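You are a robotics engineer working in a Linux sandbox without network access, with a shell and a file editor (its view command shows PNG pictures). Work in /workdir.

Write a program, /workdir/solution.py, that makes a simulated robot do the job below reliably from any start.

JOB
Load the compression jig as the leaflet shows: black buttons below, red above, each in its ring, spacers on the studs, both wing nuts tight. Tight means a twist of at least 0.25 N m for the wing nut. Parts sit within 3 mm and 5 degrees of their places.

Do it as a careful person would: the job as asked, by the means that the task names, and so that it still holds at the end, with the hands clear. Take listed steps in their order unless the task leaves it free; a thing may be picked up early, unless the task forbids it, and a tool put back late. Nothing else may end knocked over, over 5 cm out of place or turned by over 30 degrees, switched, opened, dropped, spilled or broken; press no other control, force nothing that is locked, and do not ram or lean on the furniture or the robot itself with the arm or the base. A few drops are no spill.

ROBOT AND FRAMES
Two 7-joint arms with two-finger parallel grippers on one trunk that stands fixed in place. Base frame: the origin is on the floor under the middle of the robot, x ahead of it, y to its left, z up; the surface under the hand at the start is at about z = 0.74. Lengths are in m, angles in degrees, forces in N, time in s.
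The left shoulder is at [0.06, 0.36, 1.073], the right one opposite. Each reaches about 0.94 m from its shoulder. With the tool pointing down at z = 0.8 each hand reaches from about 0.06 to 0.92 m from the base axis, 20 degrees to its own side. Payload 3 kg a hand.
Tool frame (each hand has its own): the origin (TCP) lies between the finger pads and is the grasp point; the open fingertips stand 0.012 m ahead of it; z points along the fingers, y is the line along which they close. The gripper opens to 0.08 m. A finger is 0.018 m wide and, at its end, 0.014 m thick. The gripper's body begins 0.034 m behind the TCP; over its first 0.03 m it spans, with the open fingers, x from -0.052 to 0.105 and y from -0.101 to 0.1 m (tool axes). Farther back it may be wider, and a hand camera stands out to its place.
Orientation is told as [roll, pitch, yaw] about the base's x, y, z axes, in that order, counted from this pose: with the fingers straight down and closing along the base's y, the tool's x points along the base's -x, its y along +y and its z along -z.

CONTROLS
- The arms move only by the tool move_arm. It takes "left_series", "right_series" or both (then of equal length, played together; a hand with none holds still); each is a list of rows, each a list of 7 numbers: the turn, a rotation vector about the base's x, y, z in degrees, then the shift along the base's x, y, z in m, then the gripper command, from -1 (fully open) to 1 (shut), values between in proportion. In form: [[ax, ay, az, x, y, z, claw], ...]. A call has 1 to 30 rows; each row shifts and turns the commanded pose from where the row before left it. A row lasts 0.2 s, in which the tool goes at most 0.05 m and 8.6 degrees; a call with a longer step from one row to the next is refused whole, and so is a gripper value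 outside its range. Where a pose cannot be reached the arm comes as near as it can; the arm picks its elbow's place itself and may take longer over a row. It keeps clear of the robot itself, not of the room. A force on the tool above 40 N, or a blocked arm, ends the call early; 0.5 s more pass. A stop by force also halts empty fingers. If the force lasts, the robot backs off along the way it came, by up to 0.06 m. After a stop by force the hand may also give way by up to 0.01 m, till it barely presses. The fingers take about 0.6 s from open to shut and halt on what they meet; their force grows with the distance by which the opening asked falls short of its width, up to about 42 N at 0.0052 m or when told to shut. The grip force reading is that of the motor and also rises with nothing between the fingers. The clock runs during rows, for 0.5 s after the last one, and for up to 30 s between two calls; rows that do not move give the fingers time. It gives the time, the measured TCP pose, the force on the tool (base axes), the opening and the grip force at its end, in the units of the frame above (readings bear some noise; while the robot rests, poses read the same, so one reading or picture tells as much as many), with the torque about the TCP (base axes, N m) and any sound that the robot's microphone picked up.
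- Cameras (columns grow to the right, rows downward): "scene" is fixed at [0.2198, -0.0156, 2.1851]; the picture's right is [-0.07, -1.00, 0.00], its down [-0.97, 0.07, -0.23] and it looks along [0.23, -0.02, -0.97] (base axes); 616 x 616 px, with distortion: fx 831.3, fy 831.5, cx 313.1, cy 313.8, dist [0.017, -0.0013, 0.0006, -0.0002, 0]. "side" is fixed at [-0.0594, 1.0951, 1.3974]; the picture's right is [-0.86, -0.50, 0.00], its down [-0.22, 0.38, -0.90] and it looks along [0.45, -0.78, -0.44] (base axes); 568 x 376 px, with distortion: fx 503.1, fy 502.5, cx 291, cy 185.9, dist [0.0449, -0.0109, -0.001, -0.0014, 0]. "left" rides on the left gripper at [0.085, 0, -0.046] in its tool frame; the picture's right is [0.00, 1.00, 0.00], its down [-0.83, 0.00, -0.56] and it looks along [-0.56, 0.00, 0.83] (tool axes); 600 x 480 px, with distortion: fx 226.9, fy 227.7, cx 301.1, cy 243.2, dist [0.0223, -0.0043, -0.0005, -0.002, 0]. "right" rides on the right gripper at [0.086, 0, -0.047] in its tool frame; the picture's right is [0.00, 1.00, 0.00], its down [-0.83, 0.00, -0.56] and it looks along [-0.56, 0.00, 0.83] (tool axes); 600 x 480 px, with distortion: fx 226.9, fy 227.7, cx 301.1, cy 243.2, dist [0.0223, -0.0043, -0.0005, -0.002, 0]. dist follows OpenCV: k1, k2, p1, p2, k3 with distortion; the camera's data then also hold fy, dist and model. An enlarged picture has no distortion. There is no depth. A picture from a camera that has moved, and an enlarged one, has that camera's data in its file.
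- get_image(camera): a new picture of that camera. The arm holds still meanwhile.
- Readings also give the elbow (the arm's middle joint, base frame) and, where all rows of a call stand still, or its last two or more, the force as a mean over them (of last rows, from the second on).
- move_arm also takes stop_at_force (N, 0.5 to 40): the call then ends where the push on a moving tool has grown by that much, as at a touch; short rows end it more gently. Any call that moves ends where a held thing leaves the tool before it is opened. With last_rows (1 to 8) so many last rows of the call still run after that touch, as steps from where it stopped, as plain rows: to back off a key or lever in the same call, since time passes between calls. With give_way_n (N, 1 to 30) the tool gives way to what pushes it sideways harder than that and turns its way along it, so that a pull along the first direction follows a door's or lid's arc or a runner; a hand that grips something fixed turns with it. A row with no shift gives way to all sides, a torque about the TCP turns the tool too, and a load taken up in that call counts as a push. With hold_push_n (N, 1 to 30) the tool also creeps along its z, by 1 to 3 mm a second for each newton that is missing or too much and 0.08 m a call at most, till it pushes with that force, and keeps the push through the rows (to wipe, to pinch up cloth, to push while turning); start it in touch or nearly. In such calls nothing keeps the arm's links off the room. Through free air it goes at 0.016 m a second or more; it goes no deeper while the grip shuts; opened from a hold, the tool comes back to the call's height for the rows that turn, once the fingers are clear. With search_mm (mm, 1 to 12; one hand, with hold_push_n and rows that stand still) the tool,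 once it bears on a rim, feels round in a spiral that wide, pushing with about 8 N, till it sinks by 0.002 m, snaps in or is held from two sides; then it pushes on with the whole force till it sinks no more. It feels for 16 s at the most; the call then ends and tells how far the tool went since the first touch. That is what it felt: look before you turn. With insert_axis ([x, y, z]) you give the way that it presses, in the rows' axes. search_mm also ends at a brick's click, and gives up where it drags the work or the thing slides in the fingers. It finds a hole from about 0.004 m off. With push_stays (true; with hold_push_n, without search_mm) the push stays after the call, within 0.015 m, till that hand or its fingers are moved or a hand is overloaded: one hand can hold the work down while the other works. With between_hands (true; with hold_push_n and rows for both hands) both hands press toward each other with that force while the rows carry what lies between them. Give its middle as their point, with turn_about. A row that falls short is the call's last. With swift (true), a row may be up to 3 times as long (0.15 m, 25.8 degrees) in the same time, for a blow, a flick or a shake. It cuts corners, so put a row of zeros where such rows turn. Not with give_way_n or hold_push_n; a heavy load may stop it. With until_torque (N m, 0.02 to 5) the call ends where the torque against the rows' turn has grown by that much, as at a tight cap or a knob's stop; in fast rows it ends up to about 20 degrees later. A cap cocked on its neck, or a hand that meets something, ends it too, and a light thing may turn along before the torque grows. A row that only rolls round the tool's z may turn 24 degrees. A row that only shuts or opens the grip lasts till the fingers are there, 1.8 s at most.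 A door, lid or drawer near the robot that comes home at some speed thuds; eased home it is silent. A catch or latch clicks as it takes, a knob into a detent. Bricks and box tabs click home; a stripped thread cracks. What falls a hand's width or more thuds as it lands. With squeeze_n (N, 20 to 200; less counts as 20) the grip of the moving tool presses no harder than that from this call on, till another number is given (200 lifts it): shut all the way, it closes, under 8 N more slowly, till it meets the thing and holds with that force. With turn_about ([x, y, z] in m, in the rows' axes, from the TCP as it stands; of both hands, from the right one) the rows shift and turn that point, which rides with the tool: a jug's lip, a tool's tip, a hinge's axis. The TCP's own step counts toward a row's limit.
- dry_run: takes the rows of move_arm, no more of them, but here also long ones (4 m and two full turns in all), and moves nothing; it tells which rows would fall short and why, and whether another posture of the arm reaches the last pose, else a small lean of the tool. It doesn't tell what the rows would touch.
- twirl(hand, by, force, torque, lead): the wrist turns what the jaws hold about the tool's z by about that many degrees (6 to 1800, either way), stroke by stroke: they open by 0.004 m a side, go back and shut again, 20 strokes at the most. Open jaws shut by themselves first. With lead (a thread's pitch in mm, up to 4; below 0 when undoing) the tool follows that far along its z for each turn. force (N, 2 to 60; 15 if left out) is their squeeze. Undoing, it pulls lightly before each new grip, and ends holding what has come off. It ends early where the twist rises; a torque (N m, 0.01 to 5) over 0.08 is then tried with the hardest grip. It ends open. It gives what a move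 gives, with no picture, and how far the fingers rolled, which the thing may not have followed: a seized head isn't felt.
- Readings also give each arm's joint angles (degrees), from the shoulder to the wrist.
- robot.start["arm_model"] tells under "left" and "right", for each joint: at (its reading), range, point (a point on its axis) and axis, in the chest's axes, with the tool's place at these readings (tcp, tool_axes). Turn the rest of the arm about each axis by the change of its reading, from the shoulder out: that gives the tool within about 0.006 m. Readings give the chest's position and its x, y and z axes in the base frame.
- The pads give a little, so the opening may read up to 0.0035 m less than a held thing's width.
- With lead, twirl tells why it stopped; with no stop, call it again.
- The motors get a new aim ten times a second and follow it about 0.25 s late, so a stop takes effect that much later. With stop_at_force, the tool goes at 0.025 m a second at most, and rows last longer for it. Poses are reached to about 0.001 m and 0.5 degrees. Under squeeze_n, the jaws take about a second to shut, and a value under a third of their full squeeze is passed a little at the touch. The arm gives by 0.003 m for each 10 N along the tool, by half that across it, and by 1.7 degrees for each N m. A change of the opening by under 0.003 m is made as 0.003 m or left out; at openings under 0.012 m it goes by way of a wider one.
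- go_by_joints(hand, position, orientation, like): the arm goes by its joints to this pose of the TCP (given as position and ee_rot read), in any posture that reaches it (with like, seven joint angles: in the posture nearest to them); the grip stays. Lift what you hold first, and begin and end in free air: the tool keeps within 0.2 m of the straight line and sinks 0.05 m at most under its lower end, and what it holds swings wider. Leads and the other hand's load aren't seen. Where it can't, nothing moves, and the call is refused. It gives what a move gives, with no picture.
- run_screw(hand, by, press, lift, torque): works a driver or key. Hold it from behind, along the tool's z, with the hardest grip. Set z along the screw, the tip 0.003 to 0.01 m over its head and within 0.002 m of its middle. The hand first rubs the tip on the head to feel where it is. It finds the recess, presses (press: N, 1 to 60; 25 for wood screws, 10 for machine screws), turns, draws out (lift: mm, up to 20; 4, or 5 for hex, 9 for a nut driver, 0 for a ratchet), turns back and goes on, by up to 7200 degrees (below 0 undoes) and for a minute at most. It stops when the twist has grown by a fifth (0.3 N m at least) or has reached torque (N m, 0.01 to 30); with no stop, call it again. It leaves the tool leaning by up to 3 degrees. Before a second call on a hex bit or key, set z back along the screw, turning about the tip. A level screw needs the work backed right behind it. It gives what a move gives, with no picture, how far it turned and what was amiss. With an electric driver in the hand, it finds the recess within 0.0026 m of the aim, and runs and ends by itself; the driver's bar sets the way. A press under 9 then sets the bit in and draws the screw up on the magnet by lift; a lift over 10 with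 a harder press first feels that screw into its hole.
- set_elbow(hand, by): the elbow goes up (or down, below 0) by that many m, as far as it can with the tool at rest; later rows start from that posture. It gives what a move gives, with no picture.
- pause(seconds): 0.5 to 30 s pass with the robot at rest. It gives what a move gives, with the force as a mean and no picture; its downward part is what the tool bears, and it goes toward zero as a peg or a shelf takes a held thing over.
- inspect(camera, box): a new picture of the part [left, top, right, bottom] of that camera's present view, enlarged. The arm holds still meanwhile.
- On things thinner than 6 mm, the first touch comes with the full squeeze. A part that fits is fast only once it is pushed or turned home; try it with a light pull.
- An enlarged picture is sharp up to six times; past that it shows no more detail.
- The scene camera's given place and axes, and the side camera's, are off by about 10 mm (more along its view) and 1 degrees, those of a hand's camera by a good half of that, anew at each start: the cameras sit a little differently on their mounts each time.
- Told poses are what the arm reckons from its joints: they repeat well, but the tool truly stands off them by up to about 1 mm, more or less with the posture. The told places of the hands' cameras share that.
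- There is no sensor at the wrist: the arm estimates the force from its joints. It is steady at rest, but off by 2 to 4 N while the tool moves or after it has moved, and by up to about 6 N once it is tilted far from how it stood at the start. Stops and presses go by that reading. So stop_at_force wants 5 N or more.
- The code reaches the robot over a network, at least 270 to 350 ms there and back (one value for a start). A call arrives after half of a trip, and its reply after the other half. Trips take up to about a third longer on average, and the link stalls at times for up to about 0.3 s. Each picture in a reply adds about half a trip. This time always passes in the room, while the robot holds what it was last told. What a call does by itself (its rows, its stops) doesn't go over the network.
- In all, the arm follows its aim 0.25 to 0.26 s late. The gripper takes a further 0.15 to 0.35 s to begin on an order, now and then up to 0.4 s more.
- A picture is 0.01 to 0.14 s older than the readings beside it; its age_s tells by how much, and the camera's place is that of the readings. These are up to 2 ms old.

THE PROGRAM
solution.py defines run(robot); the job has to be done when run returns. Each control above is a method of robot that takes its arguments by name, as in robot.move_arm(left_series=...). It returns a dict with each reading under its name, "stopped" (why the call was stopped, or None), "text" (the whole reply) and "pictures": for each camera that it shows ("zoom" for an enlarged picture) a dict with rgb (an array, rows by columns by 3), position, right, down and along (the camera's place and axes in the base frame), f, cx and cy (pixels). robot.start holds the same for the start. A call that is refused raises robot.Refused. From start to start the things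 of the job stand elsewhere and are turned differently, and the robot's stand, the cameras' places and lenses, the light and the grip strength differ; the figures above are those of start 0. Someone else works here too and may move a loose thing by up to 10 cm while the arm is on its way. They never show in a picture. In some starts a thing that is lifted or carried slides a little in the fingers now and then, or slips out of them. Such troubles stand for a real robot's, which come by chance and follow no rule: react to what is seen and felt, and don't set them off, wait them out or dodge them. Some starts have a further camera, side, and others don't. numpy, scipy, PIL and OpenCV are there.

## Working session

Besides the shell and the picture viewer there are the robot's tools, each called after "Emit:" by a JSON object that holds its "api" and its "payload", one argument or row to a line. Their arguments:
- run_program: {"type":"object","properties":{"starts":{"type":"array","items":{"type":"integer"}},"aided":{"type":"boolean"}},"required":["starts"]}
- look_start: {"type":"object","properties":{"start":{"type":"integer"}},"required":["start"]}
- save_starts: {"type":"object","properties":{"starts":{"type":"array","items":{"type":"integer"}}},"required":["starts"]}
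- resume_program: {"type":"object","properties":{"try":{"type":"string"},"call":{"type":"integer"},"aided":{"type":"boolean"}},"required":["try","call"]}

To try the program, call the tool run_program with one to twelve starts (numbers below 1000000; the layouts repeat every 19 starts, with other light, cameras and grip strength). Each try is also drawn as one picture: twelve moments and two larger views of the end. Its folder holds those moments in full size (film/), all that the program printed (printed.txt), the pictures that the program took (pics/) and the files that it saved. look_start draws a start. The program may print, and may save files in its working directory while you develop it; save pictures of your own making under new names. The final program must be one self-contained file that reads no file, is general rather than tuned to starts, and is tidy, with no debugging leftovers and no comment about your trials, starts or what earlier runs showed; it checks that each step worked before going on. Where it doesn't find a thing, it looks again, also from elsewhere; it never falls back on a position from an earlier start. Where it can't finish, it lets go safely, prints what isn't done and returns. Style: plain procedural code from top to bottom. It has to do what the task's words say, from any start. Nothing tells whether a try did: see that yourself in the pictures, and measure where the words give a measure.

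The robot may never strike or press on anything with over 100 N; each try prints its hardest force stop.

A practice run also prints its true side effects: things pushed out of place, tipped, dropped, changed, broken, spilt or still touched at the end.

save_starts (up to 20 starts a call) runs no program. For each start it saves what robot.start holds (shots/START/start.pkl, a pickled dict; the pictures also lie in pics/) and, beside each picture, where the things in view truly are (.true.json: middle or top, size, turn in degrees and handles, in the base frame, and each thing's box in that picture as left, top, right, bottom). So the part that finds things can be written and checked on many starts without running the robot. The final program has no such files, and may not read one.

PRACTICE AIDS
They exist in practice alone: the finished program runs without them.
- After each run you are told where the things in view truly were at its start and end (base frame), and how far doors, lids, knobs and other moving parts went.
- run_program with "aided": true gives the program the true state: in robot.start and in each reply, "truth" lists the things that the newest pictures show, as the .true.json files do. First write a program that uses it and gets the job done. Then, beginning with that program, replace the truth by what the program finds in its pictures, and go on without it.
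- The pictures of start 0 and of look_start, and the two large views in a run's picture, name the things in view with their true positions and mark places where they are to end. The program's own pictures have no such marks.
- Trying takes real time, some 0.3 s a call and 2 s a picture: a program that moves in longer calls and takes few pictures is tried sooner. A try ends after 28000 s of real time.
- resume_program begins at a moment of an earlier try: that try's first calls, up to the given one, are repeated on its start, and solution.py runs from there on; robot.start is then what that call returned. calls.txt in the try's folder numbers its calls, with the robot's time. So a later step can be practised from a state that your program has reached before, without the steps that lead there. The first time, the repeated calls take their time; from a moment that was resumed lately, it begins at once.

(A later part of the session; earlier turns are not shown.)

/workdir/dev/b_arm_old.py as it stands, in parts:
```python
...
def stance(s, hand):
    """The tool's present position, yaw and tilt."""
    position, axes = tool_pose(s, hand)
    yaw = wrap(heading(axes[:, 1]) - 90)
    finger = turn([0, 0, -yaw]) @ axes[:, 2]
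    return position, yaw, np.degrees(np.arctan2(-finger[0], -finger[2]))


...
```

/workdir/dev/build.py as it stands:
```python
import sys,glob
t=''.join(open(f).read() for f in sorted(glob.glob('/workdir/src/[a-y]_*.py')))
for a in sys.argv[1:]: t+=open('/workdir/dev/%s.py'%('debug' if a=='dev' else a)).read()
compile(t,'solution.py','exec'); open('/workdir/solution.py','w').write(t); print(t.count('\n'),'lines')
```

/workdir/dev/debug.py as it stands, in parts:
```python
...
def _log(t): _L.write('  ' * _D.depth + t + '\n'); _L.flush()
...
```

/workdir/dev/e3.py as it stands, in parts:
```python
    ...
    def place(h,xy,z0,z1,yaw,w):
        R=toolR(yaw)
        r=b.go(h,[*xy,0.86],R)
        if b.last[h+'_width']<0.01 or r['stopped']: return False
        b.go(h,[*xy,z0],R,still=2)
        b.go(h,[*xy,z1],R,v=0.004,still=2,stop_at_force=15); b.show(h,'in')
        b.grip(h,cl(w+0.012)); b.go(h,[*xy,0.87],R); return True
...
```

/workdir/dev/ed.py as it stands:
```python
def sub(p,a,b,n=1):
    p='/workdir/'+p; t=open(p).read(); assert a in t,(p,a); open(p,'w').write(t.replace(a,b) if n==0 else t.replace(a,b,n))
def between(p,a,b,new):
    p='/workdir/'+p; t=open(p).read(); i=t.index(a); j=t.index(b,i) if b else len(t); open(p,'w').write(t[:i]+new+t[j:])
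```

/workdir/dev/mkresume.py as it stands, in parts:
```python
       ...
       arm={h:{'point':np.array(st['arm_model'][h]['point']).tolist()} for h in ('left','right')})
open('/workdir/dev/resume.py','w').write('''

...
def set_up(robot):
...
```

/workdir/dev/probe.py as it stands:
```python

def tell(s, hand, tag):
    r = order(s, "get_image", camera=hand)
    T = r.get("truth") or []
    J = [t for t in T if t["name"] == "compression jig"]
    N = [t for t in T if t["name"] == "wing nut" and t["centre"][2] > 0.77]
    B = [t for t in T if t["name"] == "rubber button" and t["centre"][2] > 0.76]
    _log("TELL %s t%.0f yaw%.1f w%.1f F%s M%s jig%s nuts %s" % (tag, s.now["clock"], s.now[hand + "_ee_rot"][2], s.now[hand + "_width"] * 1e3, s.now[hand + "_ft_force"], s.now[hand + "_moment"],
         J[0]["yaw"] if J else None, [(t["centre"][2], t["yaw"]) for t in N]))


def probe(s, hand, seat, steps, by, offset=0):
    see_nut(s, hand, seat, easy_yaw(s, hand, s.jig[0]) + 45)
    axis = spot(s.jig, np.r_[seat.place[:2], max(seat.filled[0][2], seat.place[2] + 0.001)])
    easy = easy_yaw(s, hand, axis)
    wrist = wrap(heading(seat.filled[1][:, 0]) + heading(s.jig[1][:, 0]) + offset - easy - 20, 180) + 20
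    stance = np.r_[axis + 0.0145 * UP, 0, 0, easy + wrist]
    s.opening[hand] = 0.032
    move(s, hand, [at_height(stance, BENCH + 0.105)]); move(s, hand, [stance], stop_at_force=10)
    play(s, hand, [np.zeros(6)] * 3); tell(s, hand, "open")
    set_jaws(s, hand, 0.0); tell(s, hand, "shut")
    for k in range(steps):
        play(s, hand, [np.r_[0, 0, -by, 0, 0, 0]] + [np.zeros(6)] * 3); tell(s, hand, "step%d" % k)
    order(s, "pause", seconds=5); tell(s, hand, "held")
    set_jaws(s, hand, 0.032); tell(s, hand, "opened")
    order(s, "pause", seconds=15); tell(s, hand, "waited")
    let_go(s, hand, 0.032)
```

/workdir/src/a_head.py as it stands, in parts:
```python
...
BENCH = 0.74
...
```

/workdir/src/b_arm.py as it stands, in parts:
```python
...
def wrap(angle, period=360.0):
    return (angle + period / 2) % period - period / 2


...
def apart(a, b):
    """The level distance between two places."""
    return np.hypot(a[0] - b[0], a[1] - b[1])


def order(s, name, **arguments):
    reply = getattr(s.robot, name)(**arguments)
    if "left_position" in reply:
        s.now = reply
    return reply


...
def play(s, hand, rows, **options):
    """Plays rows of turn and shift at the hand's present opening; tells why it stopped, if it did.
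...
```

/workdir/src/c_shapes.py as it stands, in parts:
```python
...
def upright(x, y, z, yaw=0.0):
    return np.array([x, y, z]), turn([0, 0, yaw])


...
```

Emit:
{"api": "resume_program", "payload": {
  "try": "017_start0",
  "call": 135,
  "aided": true
}}

```text
start 0: the program ran to its end; ended at 536 s after 132 calls; force stops 0; side effects: none; picture: runs/018_start0/film.png
truly, at the start (base frame, m): compression jig middle [0.568, 0.0, 0.776], turned -90.0 degrees; spacer ring middle [0.652, 0.491, 0.745], turned -90.0 degrees; spacer ring middle [0.471, 0.454, 0.745], turned 112.0 degrees; rubber button middle [0.476, -0.139, 0.746], turned 69.0 degrees; rubber button middle [0.443, 0.035, 0.746], turned 162.0 degrees; rubber button middle [0.564, -0.408, 0.746], turned -111.0 degrees; middle plate middle [0.554, 0.252, 0.758], turned -108.0 degrees; spacer ring middle [0.436, 0.317, 0.745], turned -177.0 degrees; spacer ring middle [0.698, 0.102, 0.745], turned -150.0 degrees; rubber button middle [0.705, 0.053, 0.746], turned 174.0 degrees; rubber button middle [0.624, -0.404, 0.746], turned 157.0 degrees; rubber button middle [0.653, -0.019, 0.746], turned 79.0 degrees; top plate middle [0.63, 0.228, 0.758], turned -108.0 degrees; wing nut middle [0.481, -0.205, 0.75], turned -50.0 degrees; wing nut middle [0.655, -0.102, 0.75], turned 50.0 degrees; plate rest middle [0.592, 0.24, 0.747], turned -108.0 degrees
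truly, at the end (base frame, m): compression jig middle [0.573, -0.004, 0.776], turned -94.0 degrees; spacer ring middle [0.652, 0.491, 0.745], turned -90.0 degrees; spacer ring middle [0.471, 0.454, 0.745], turned 112.0 degrees; rubber button middle [0.476, -0.139, 0.746], turned 69.0 degrees; rubber button middle [0.443, 0.035, 0.746], turned 162.0 degrees; rubber button middle [0.564, -0.408, 0.746], turned -111.0 degrees; middle plate middle [0.554, 0.252, 0.758], turned -108.0 degrees; spacer ring middle [0.436, 0.317, 0.745], turned -177.0 degrees; spacer ring middle [0.698, 0.102, 0.745], turned -150.0 degrees; rubber button middle [0.705, 0.053, 0.746], turned 174.0 degrees; rubber button middle [0.624, -0.404, 0.746], turned 157.0 degrees; rubber button middle [0.653, -0.019, 0.746], turned 79.0 degrees; top plate middle [0.63, 0.228, 0.758], turned -108.0 degrees; wing nut middle [0.481, -0.205, 0.75], turned -50.0 degrees; wing nut middle [0.577, 0.063, 0.81], turned -135.0 degrees; plate rest middle [0.592, 0.24, 0.747], turned -108.0 degrees
```

```bash
cd /workdir; grep TELL runs/018_start0/log.txt | sed -E 's/F\[[^]]*\] M\[[^,]*, [^,]*, /Mz/' | cut -c6-150
```

```text
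open t325 yaw57.3 w31.9 Mz0.15] jig-93.0 nuts [(0.81, -122.0)]
shut t327 yaw57.4 w16.9 Mz0.14] jig-93.0 nuts [(0.81, -121.0)]
step0 t329 yaw54.4 w16.9 Mz0.07] jig-93.0 nuts [(0.81, -124.0)]
step1 t332 yaw51.5 w17.0 Mz0.1] jig-93.0 nuts [(0.81, -127.0)]
step2 t334 yaw48.4 w17.0 Mz0.13] jig-93.0 nuts [(0.81, -130.0)]
step3 t336 yaw45.6 w16.9 Mz0.23] jig-93.0 nuts [(0.81, -133.0)]
step4 t338 yaw42.6 w16.9 Mz0.22] jig-93.0 nuts [(0.81, -135.0)]
step5 t340 yaw39.4 w16.8 Mz0.16] jig-93.0 nuts [(0.81, -135.0)]
step6 t343 yaw36.2 w16.6 Mz0.09] jig-93.0 nuts [(0.81, -135.0)]
step7 t345 yaw33.5 w16.6 Mz0.21] jig-93.0 nuts [(0.81, -135.0)]
step8 t348 yaw30.5 w16.3 Mz0.2] jig-93.0 nuts [(0.81, -135.0)]
step9 t350 yaw27.1 w16.1 Mz0.08] jig-93.0 nuts [(0.81, -135.0)]
step10 t352 yaw24.5 w16.0 Mz0.17] jig-93.0 nuts [(0.81, -135.0)]
step11 t354 yaw21.8 w15.9 Mz0.24] jig-93.0 nuts [(0.81, -136.0)]
step12 t356 yaw18.8 w15.9 Mz0.26] jig-93.0 nuts [(0.81, -138.0)]
step13 t359 yaw15.7 w15.9 Mz0.38] jig-93.0 nuts [(0.81, -141.0)]
step14 t361 yaw12.7 w16.0 Mz0.31] jig-93.0 nuts [(0.81, -143.0)]
step15 t363 yaw9.9 w16.0 Mz0.34] jig-93.0 nuts [(0.81, -146.0)]
held t370 yaw9.6 w16.0 Mz0.22] jig-93.0 nuts [(0.81, -146.0)]
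opened t372 yaw9.1 w32.0 Mz0.05] jig-93.0 nuts [(0.81, -146.0)]
waited t388 yaw9.1 w32.0 Mz0.06] jig-93.0 nuts [(0.81, -146.0)]
open t405 yaw33.8 w32.0 Mz0.18] jig-93.0 nuts [(0.81, -146.0)]
shut t407 yaw33.8 w16.9 Mz0.19] jig-93.0 nuts [(0.81, -146.0)]
step0 t409 yaw30.7 w16.9 Mz0.28] jig-93.0 nuts [(0.81, -146.0)]
step1 t412 yaw27.6 w16.8 Mz0.13] jig-93.0 nuts [(0.81, -146.0)]
step2 t414 yaw24.6 w16.6 Mz0.13] jig-93.0 nuts [(0.81, -146.0)]
step3 t416 yaw21.6 w16.5 Mz-0.01] jig-93.0 nuts [(0.81, -146.0)]
step4 t419 yaw18.7 w16.3 Mz-0.03] jig-93.0 nuts [(0.81, -146.0)]
step5 t421 yaw15.6 w16.1 Mz-0.1] jig-93.0 nuts [(0.81, -146.0)]
step6 t423 yaw12.8 w15.9 Mz0.12] jig-93.0 nuts [(0.81, -146.0)]
step7 t426 yaw10.3 w15.9 Mz0.29] jig-93.0 nuts [(0.81, -146.0)]
step8 t428 yaw7.2 w16.0 Mz0.37] jig-93.0 nuts [(0.81, -148.0)]
step9 t430 yaw4.2 w16.0 Mz0.4] jig-93.0 nuts [(0.81, -151.0)]
held t437 yaw4.1 w16.0 Mz0.28] jig-93.0 nuts [(0.81, -151.0)]
opened t439 yaw3.6 w32.0 Mz0.1] jig-93.0 nuts [(0.81, -151.0)]
waited t456 yaw3.6 w32.0 Mz0.09] jig-93.0 nuts [(0.81, -151.0)]
open t472 yaw28.9 w32.0 Mz0.04] jig-93.0 nuts [(0.81, -151.0)]
shut t475 yaw28.9 w16.9 Mz0.1] jig-94.0 nuts [(0.81, -151.0)]
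step0 t477 yaw31.4 w16.9 Mz-0.11] jig-94.0 nuts [(0.81, -151.0)]
step1 t479 yaw34.5 w16.9 Mz0.06] jig-94.0 nuts [(0.81, -151.0)]
step2 t482 yaw37.9 w16.6 Mz0.04] jig-94.0 nuts [(0.81, -151.0)]
step3 t484 yaw40.8 w16.6 Mz0.11] jig-94.0 nuts [(0.81, -151.0)]
step4 t486 yaw43.6 w16.3 Mz0.16] jig-94.0 nuts [(0.81, -151.0)]
step5 t488 yaw46.9 w16.1 Mz0.3] jig-94.0 nuts [(0.81, -151.0)]
step6 t490 yaw49.7 w16.0 Mz0.05] jig-94.0 nuts [(0.81, -151.0)]
step7 t493 yaw52.4 w15.9 Mz-0.11] jig-94.0 nuts [(0.81, -151.0)]
step8 t495 yaw55.2 w16.0 Mz-0.15] jig-94.0 nuts [(0.81, -150.0)]
step9 t498 yaw58.0 w16.0 Mz-0.08] jig-94.0 nuts [(0.81, -147.0)]
step10 t500 yaw61.5 w16.0 Mz0.0] jig-94.0 nuts [(0.81, -144.0)]
step11 t502 yaw64.2 w16.0 Mz-0.02] jig-94.0 nuts [(0.81, -141.0)]
step12 t504 yaw67.2 w16.0 Mz-0.01] jig-94.0 nuts [(0.81, -138.0)]
step13 t507 yaw70.6 w16.0 Mz-0.06] jig-94.0 nuts [(0.81, -135.0)]
held t513 yaw70.6 w16.0 Mz-0.07] jig-94.0 nuts [(0.81, -135.0)]
opened t516 yaw70.6 w32.0 Mz0.07] jig-94.0 nuts [(0.81, -135.0)]
waited t532 yaw70.6 w32.0 Mz0.07] jig-94.0 nuts [(0.81, -135.0)]
```

```bash
cd /workdir; python3 - <<'EOF'
import sys; sys.path.insert(0,'/workdir/dev')
from ed import *
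between('dev/probe.py','def tell','def probe','''def tell(s, hand, tag):
    r = order(s, "get_image", camera=hand)
    T = r.get("truth") or []
    J = [t for t in T if t["name"] == "compression jig"]
    if not J: return _log("TELL none")
    jp = upright(*J[0]["centre"][:2], BENCH, J[0]["yaw"]); N, B, lag = [], [], None
    for t in T:
        q = (np.array(t["centre"]) - jp[0]) @ jp[1] * 1e3
        if t["name"] == "wing nut" and q[2] > 40:
            N.append((q[0], "%+4.0f z%.0f/%.0f" % (t["yaw"] - J[0]["yaw"], q[2], t["foot_top_z"][0] * 1e3 - 740)))
            if apart(t["centre"], s.stance[hand]) < 0.02: lag = wrap(t["yaw"] - s.now[hand + "_ee_rot"][2], 180)
        if t["name"] == "rubber button" and q[2] > 15: B.append((q[2] // 15 * 100 + q[0], "%+.0f%+.0f" % (q[0] - 35 * round(q[0] / 35), q[1])))
    _log("TELL %-6s lag%5.1f w%.1f F%.0f,%.0f,%.0f Mz%5.2f jig%.0f %s B %s" % (tag, lag or 0, s.now[hand + "_width"] * 1e3, *s.now[hand + "_ft_force"], s.now[hand + "_moment"][2],
         J[0]["yaw"], " | ".join(x for _, x in sorted(N)), " ".join(x for _, x in sorted(B))))
    return lag


''')
sub('dev/probe.py','''    play(s, hand, [np.zeros(6)] * 3); tell(s, hand, "open")
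''','')
sub('dev/probe.py','''[np.zeros(6)] * 3); tell(s, hand, "step%d" % k)''','''[np.zeros(6)] * 3)
        if abs(tell(s, hand, "step%d" % k) or 0) > 28: break''')
sub('dev/probe.py','''    order(s, "pause", seconds=5); tell(s, hand, "held")
''','')
sub('dev/probe.py','''    order(s, "pause", seconds=15); tell(s, hand, "waited")
''','')
sub('dev/probe.py','''play(s, hand, [np.r_[0, 0, -by, 0, 0, 0]]''','''play(s, hand, [np.r_[0, 0, -by / 3, 0, 0, 0]] * 3''')
EOF
python3 dev/mkresume.py 016_start1 509
cat > dev/exp1.py <<'EOF'


def run(robot):
    s = set_up(robot)
    hand = s.hand
    for k in range(6):
        for seat in s.seats[-2:]:
            _log("TELL ---- nut %.0f" % (seat.place[0] * 1e3))
            probe(s, hand, seat, 3 if k < 3 else 5, 30 if k < 3 else 10, -22.5)
EOF
python3 dev/build.py resume probe exp1 dev
```

```text
view [129] call 509
1410 lines
```

Emit:
{"api": "resume_program", "payload": {
  "try": "016_start1",
  "call": 509,
  "aided": true
}}

```text
start 1: the program ran to its end; ended at 1363 s after 200 calls; force stops 0; side effects: none; picture: runs/019_start1/film.png
truly, at the start (base frame, m): compression jig middle [0.642, 0.038, 0.776], turned -1.0 degrees; spacer ring middle [0.768, 0.348, 0.745], turned 55.0 degrees; spacer ring middle [0.685, 0.293, 0.745], turned -141.0 degrees; rubber button middle [0.735, -0.187, 0.746], turned 22.0 degrees; rubber button middle [0.712, -0.131, 0.746], turned 56.0 degrees; rubber button middle [0.724, -0.464, 0.746], turned -52.0 degrees; middle plate middle [0.768, 0.211, 0.758], turned -106.0 degrees; spacer ring middle [0.878, 0.436, 0.745], turned 120.0 degrees; spacer ring middle [0.612, 0.355, 0.745], turned -124.0 degrees; rubber button middle [0.64, -0.278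, 0.746], turned -111.0 degrees; rubber button middle [0.768, -0.097, 0.746], turned -54.0 degrees; rubber button middle [0.859, 0.055, 0.746], turned -73.0 degrees; top plate middle [0.844, 0.189, 0.758], turned -106.0 degrees; wing nut middle [0.84, -0.333, 0.75], turned 64.0 degrees; wing nut middle [0.834, -0.106, 0.75], turned -15.0 degrees; plate rest middle [0.806, 0.2, 0.747], turned -106.0 degrees
truly, at the end (base frame, m): compression jig middle [0.645, 0.036, 0.776], turned -1.0 degrees; spacer ring middle [0.711, 0.034, 0.783], turned 38.0 degrees; spacer ring middle [0.711, 0.034, 0.763], turned -144.0 degrees; rubber button middle [0.68, 0.035, 0.764], turned -100.0 degrees; rubber button middle [0.646, 0.037, 0.764], turned 40.0 degrees; rubber button middle [0.611, 0.037, 0.764], turned -84.0 degrees; middle plate middle [0.645, 0.036, 0.774], turned -2.0 degrees; spacer ring middle [0.578, 0.037, 0.783], turned 52.0 degrees; spacer ring middle [0.579, 0.037, 0.763], turned -125.0 degrees; rubber button middle [0.617, 0.035, 0.784], turned 148.0 degrees; rubber button middle [0.647, 0.036, 0.784], turned -102.0 degrees; rubber button middle [0.679, 0.035, 0.784], turned -150.0 degrees; top plate middle [0.644, 0.036, 0.795], turned -2.0 degrees; wing nut middle [0.578, 0.037, 0.81], turned 160.0 degrees; wing nut middle [0.712, 0.034, 0.809], turned 107.0 degrees; plate rest middle [0.806, 0.2, 0.747], turned -106.0 degrees
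```

```bash
cd /workdir; grep TELL runs/019_start1/log.txt | cut -c6-150
```

```text
---- nut -66
shut   lag 22.0 w16.0 F-3,4,3 Mz 0.03 jig-2 -168 z71/60 |  +62 z70/59 B +1-0 +1+1 +0+0 -0-0 +1+0 +0-1
step0  lag 22.2 w16.0 F-1,2,1 Mz 0.06 jig-2 -168 z71/60 |  +32 z70/59 B +1-0 +1+1 +0+0 -0-0 +1+0 +0-1
step1  lag 22.1 w16.0 F-1,4,3 Mz 0.09 jig-2 -168 z71/60 |   +2 z69/59 B +1-0 +1+1 +0+0 -0-0 +1+0 +0-1
step2  lag 22.2 w16.0 F-2,6,2 Mz 0.03 jig-2 -168 z71/60 |  -28 z69/59 B +1-0 +1+1 +0+0 -0-0 +1+0 +0-1
opened lag 22.2 w32.0 F-0,1,2 Mz 0.06 jig-2 -168 z71/60 |  -28 z69/59 B +1-0 +1+1 +0+0 -0-0 +1+0 +0-1
---- nut 66
shut   lag 21.8 w16.0 F0,3,0 Mz 0.12 jig-2 -168 z71/60 |  -28 z69/59 B +2-0 +2+1 +1-1 +1-0 +2+0 +1-1
step0  lag 21.7 w16.0 F-2,0,1 Mz 0.08 jig-2 +162 z71/60 |  -28 z69/59 B +2-0 +2+1 +1-1 +1-0 +2+0 +1-1
step1  lag 22.1 w16.0 F-2,0,2 Mz 0.05 jig-2 +132 z71/60 |  -28 z69/59 B +2-0 +2+1 +1-1 +1-0 +2+0 +1-1
step2  lag 21.9 w16.0 F-5,-0,2 Mz 0.05 jig-2 +102 z71/60 |  -28 z69/59 B +2-0 +2+1 +1-1 +1-0 +2+0 +1-1
opened lag 22.0 w32.0 F-0,2,1 Mz 0.10 jig-2 +102 z71/60 |  -28 z69/59 B +2-0 +2+1 +1-1 +1-0 +2+0 +1-1
---- nut -66
shut   lag 22.1 w16.0 F-0,1,3 Mz 0.12 jig-2 +102 z71/60 |  -28 z69/59 B +1-0 +1+1 +0+0 -0-0 +1+0 +0-1
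step0  lag 22.4 w16.0 F-6,2,3 Mz 0.09 jig-2 +102 z71/60 |  -58 z69/59 B +1-0 +1+1 +0+0 -0-0 +1+0 +0-1
step1  lag 22.6 w16.0 F-7,2,4 Mz 0.06 jig-2 +102 z71/60 |  -88 z69/59 B +1-0 +1+1 +0+0 -0-0 +1+0 +0-1
step2  lag 22.4 w16.0 F-6,1,3 Mz 0.13 jig-2 +102 z71/60 | -118 z69/59 B +1-0 +1+1 +0+0 +0-1 -0-0 +1+0
opened lag 22.5 w32.0 F1,0,2 Mz 0.14 jig-2 +102 z71/60 | -118 z69/59 B +1-0 +1+1 +0+0 +0-1 -0-0 +1+0
---- nut 66
shut   lag 22.6 w16.0 F-4,3,3 Mz 0.09 jig-2 +102 z71/60 | -118 z69/59 B +1-0 +1+1 +0-1 +0-1 -0-0 +1+0
step0  lag 22.7 w16.0 F-7,3,2 Mz 0.17 jig-2  +72 z70/60 | -118 z69/59 B +1-0 +1+1 +0-1 +0-1 -0-0 +2+0
step1  lag 22.7 w16.0 F-10,5,2 Mz 0.14 jig-2  +42 z70/60 | -118 z69/59 B +1-0 +1+1 +0-1 +0-1 -0-0 +2+0
step2  lag 22.7 w16.0 F-8,6,2 Mz 0.05 jig-2  +12 z70/60 | -118 z69/59 B +1-0 +1+1 +0-1 +0-1 -0-0 +2+0
opened lag 22.7 w32.0 F0,2,1 Mz 0.05 jig-2  +12 z70/60 | -118 z69/59 B +1-0 +1+1 +0-1 +0-1 -0-0 +2+0
---- nut -66
shut   lag 22.1 w16.0 F-2,3,1 Mz 0.12 jig-2  +12 z70/60 | -119 z69/59 B +1-0 +1+1 +0-1 +0-1 -0-0 +2+0
step0  lag 22.7 w16.0 F-4,4,2 Mz 0.05 jig-2  +12 z70/60 | -148 z69/58 B +1-0 +1+1 +0-1 +0-1 +0-1 +2+0
step1  lag 23.0 w16.0 F-2,5,2 Mz-0.02 jig-2  +12 z70/60 | +182 z69/58 B +1-0 +1+1 +0-1 +0-1 -0-0 +2+0
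step2  lag 22.9 w16.0 F-1,4,1 Mz 0.11 jig-2  +12 z70/60 | +152 z69/58 B +1-0 +1+1 +0-1 +0+0 -0-0 +2+0
opened lag 22.9 w32.0 F-2,2,1 Mz 0.19 jig-2  +12 z70/60 | +152 z69/58 B +1-0 +1+1 +0-1 +0+0 -0-0 +2+0
---- nut 66
shut   lag 22.0 w16.0 F-0,1,5 Mz 0.09 jig-2  +12 z70/60 | +152 z69/58 B +1-0 +1+1 +0-1 +0+0 -0-0 +2+0
step0  lag 22.3 w16.0 F-5,2,4 Mz 0.10 jig-2  -18 z70/60 | +152 z69/58 B +1-0 +1+1 +0-1 +0+0 -0-0 +2+0
step1  lag 22.4 w16.0 F-3,0,1 Mz 0.07 jig-2  -48 z70/60 | +152 z69/58 B +1-0 +1+1 +0-1 +0+0 -0-0 +2+0
step2  lag 22.2 w16.0 F-5,-0,0 Mz 0.09 jig-2  -78 z70/59 | +152 z69/58 B +1-0 +1+1 +0-1 +0+0 -0-0 +2+0
opened lag 22.1 w32.0 F-0,1,-0 Mz 0.10 jig-2  -78 z70/59 | +152 z69/58 B +1-0 +1+1 +0-1 +0+0 -0-0 +2+0
---- nut -66
shut   lag 23.7 w16.0 F-2,2,3 Mz-0.04 jig-2  -78 z70/59 | +152 z69/58 B +1-0 +1+1 +0-1 +0+0 -0-0 +2+0
step0  lag 23.5 w16.0 F-1,0,2 Mz 0.10 jig-2  -78 z70/59 | +142 z69/58 B +1-0 +1+1 +0-1 -0-0 +0+0 +2+0
step1  lag 23.5 w16.0 F-4,1,3 Mz 0.11 jig-2  -78 z70/59 | +132 z69/58 B +1-0 +1+1 +0-1 -0-0 +2+0 +0+0
step2  lag 23.7 w16.0 F-6,4,5 Mz 0.15 jig-2  -78 z70/59 | +122 z69/58 B +1-0 +1+1 +0-1 -0-0 +2+0 +0+0
step3  lag 25.4 w16.0 F-4,1,0 Mz 0.26 jig-2  -78 z70/59 | +114 z69/58 B +1-0 +1+1 +0-1 -0-0 +2+0 +0+0
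step4  lag 26.2 w16.2 F-8,2,2 Mz 0.29 jig-2  -78 z70/59 | +105 z69/58 B +1-0 +1+1 +0-1 -0-0 +2+0 +0+0
opened lag 26.2 w32.2 F-0,1,2 Mz 0.09 jig-2  -78 z70/59 | +105 z69/58 B +1-0 +1+1 +0-1 +2+0 +0+0 -0-0
---- nut 66
shut   lag 22.8 w16.0 F-4,2,3 Mz-0.02 jig-2  -78 z70/59 | +105 z69/58 B +1-0 +1+1 +0-1 -0-0 +2+0 +0+0
step0  lag 22.8 w16.0 F-2,2,3 Mz 0.16 jig-2  -88 z70/59 | +106 z69/58 B +1-0 +1+1 +0-1 -0-0 +2+0 +0+0
step1  lag 22.9 w16.0 F-4,2,2 Mz 0.07 jig-2  -98 z70/59 | +106 z69/58 B +1-0 +1+1 +0-1 -0-0 +2+0 +0+0
step2  lag 23.8 w16.0 F-6,4,3 Mz 0.14 jig-2 -107 z70/59 | +107 z69/58 B +1-0 +1+1 +0-1 -0-0 +2+0 +0+0
step3  lag 23.8 w16.0 F-5,4,4 Mz 0.10 jig-2 -117 z70/59 | +108 z69/58 B +1-0 +1+1 +0-1 +1-0 +2+0 +0+0
step4  lag 24.6 w16.0 F-6,4,2 Mz 0.18 jig-2 -126 z70/59 | +109 z69/58 B +1-0 +1+1 +0-1 +1-0 +2+0 +0+0
opened lag 24.6 w32.0 F-1,2,2 Mz 0.07 jig-2 -126 z70/59 | +109 z69/58 B +1-0 +1+1 +0-1 +1-0 +2+0 +0+0
---- nut -66
shut   lag 23.3 w16.0 F-4,2,2 Mz 0.15 jig-2 -126 z70/59 | +109 z69/58 B +1-0 +1+1 +0-1 +1-0 +2+0 +0+0
step0  lag 30.8 w16.6 F-5,1,2 Mz 0.39 jig-2 -124 z70/59 | +107 z69/58 B +1-0 +1+1 +0-1 +1-0 +2+0 +0+0
opened lag 30.5 w32.5 F0,1,1 Mz 0.02 jig-2 -124 z70/59 | +107 z69/58 B +1-0 +1+1 +0-1 +1-0 +2+0 +0+0
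---- nut 66
shut   lag 19.9 w16.0 F-4,1,0 Mz-0.04 jig-2 -123 z70/59 | +108 z69/58 B +2-0 +1+1 +0+0 +2-0 +2+0 +0+0
step0  lag 24.6 w16.0 F-4,3,2 Mz 0.17 jig-2 -128 z70/59 | +108 z69/58 B +2-0 +1+1 +1+0 +2+1 +2+1 +0+0
step1  lag 25.5 w16.0 F-5,3,0 Mz 0.30 jig-2 -137 z70/59 | +109 z69/58 B +2-0 +1+1 +1+0 +2+1 +2+1 +0+0
step2  lag 25.2 w16.0 F-4,4,2 Mz 0.30 jig-2 -147 z70/59 | +109 z69/58 B +2-0 +1+1 +1+0 +2+1 +2+1 +0+0
step3  lag 25.7 w16.2 F-4,4,0 Mz 0.30 jig-2 -157 z70/59 | +109 z69/58 B +2-0 +1+1 +1+0 +2-0 +2+1 +0+0
step4  lag 27.3 w16.2 F-3,4,2 Mz 0.41 jig-2 -165 z70/59 | +109 z69/58 B +2-0 +1+1 +1+0 +2+1 +2+1 +0+0
opened lag 27.0 w32.2 F-0,2,-1 Mz 0.11 jig-2 -166 z70/59 | +109 z69/58 B +2-0 +1+1 +1+0 +2+1 +2+1 +0+0
---- nut -66
shut   lag 24.2 w15.7 F-0,1,2 Mz 0.10 jig-2 -165 z70/59 | +109 z69/58 B +2-0 +1+1 +0+0 +3+1 +2+1 +0+0
step0  lag 31.8 w16.3 F-3,4,6 Mz 0.29 jig-2 -165 z70/59 | +107 z69/58 B +2-0 +1+1 +0+0 +3-0 +2+1 +0+0
opened lag 32.2 w32.3 F-1,1,2 Mz 0.15 jig-2 -165 z70/59 | +107 z69/58 B +2-0 +1+1 +0+0 +3-0 +2+1 +0+0
---- nut 66
shut   lag 22.2 w16.0 F-2,4,2 Mz 0.07 jig-1 -165 z70/59 | +106 z69/58 B +1+0 +1+1 +0-0 +3-1 +2+0 +0-0
step0  lag 26.2 w16.2 F-5,4,6 Mz 0.16 jig-1 -171 z70/59 | +107 z69/58 B +1+0 +1+1 +0-0 +4-1 +2+0 +0-0
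step1  lag 26.2 w16.2 F-0,1,-1 Mz 0.30 jig-1 +179 z70/59 | +107 z69/58 B +1+0 +1+1 +0-0 +5+0 +2+0 -1-0
step2  lag 27.2 w16.2 F-1,0,1 Mz 0.17 jig-1 +170 z70/59 | +108 z69/58 B +1+0 +1+1 +0-0 +6-1 +2+0 -1-0
step3  lag 28.9 w16.3 F-1,-3,1 Mz 0.25 jig-1 +162 z70/59 | +108 z69/58 B +1+0 +1+1 +0-0 +6-2 +2+0 -1-0
opened lag 27.8 w32.2 F-0,0,2 Mz 0.01 jig-1 +161 z70/59 | +108 z69/58 B +1+0 +1+1 +0-0 +7-1 +2+0 -1-0
```

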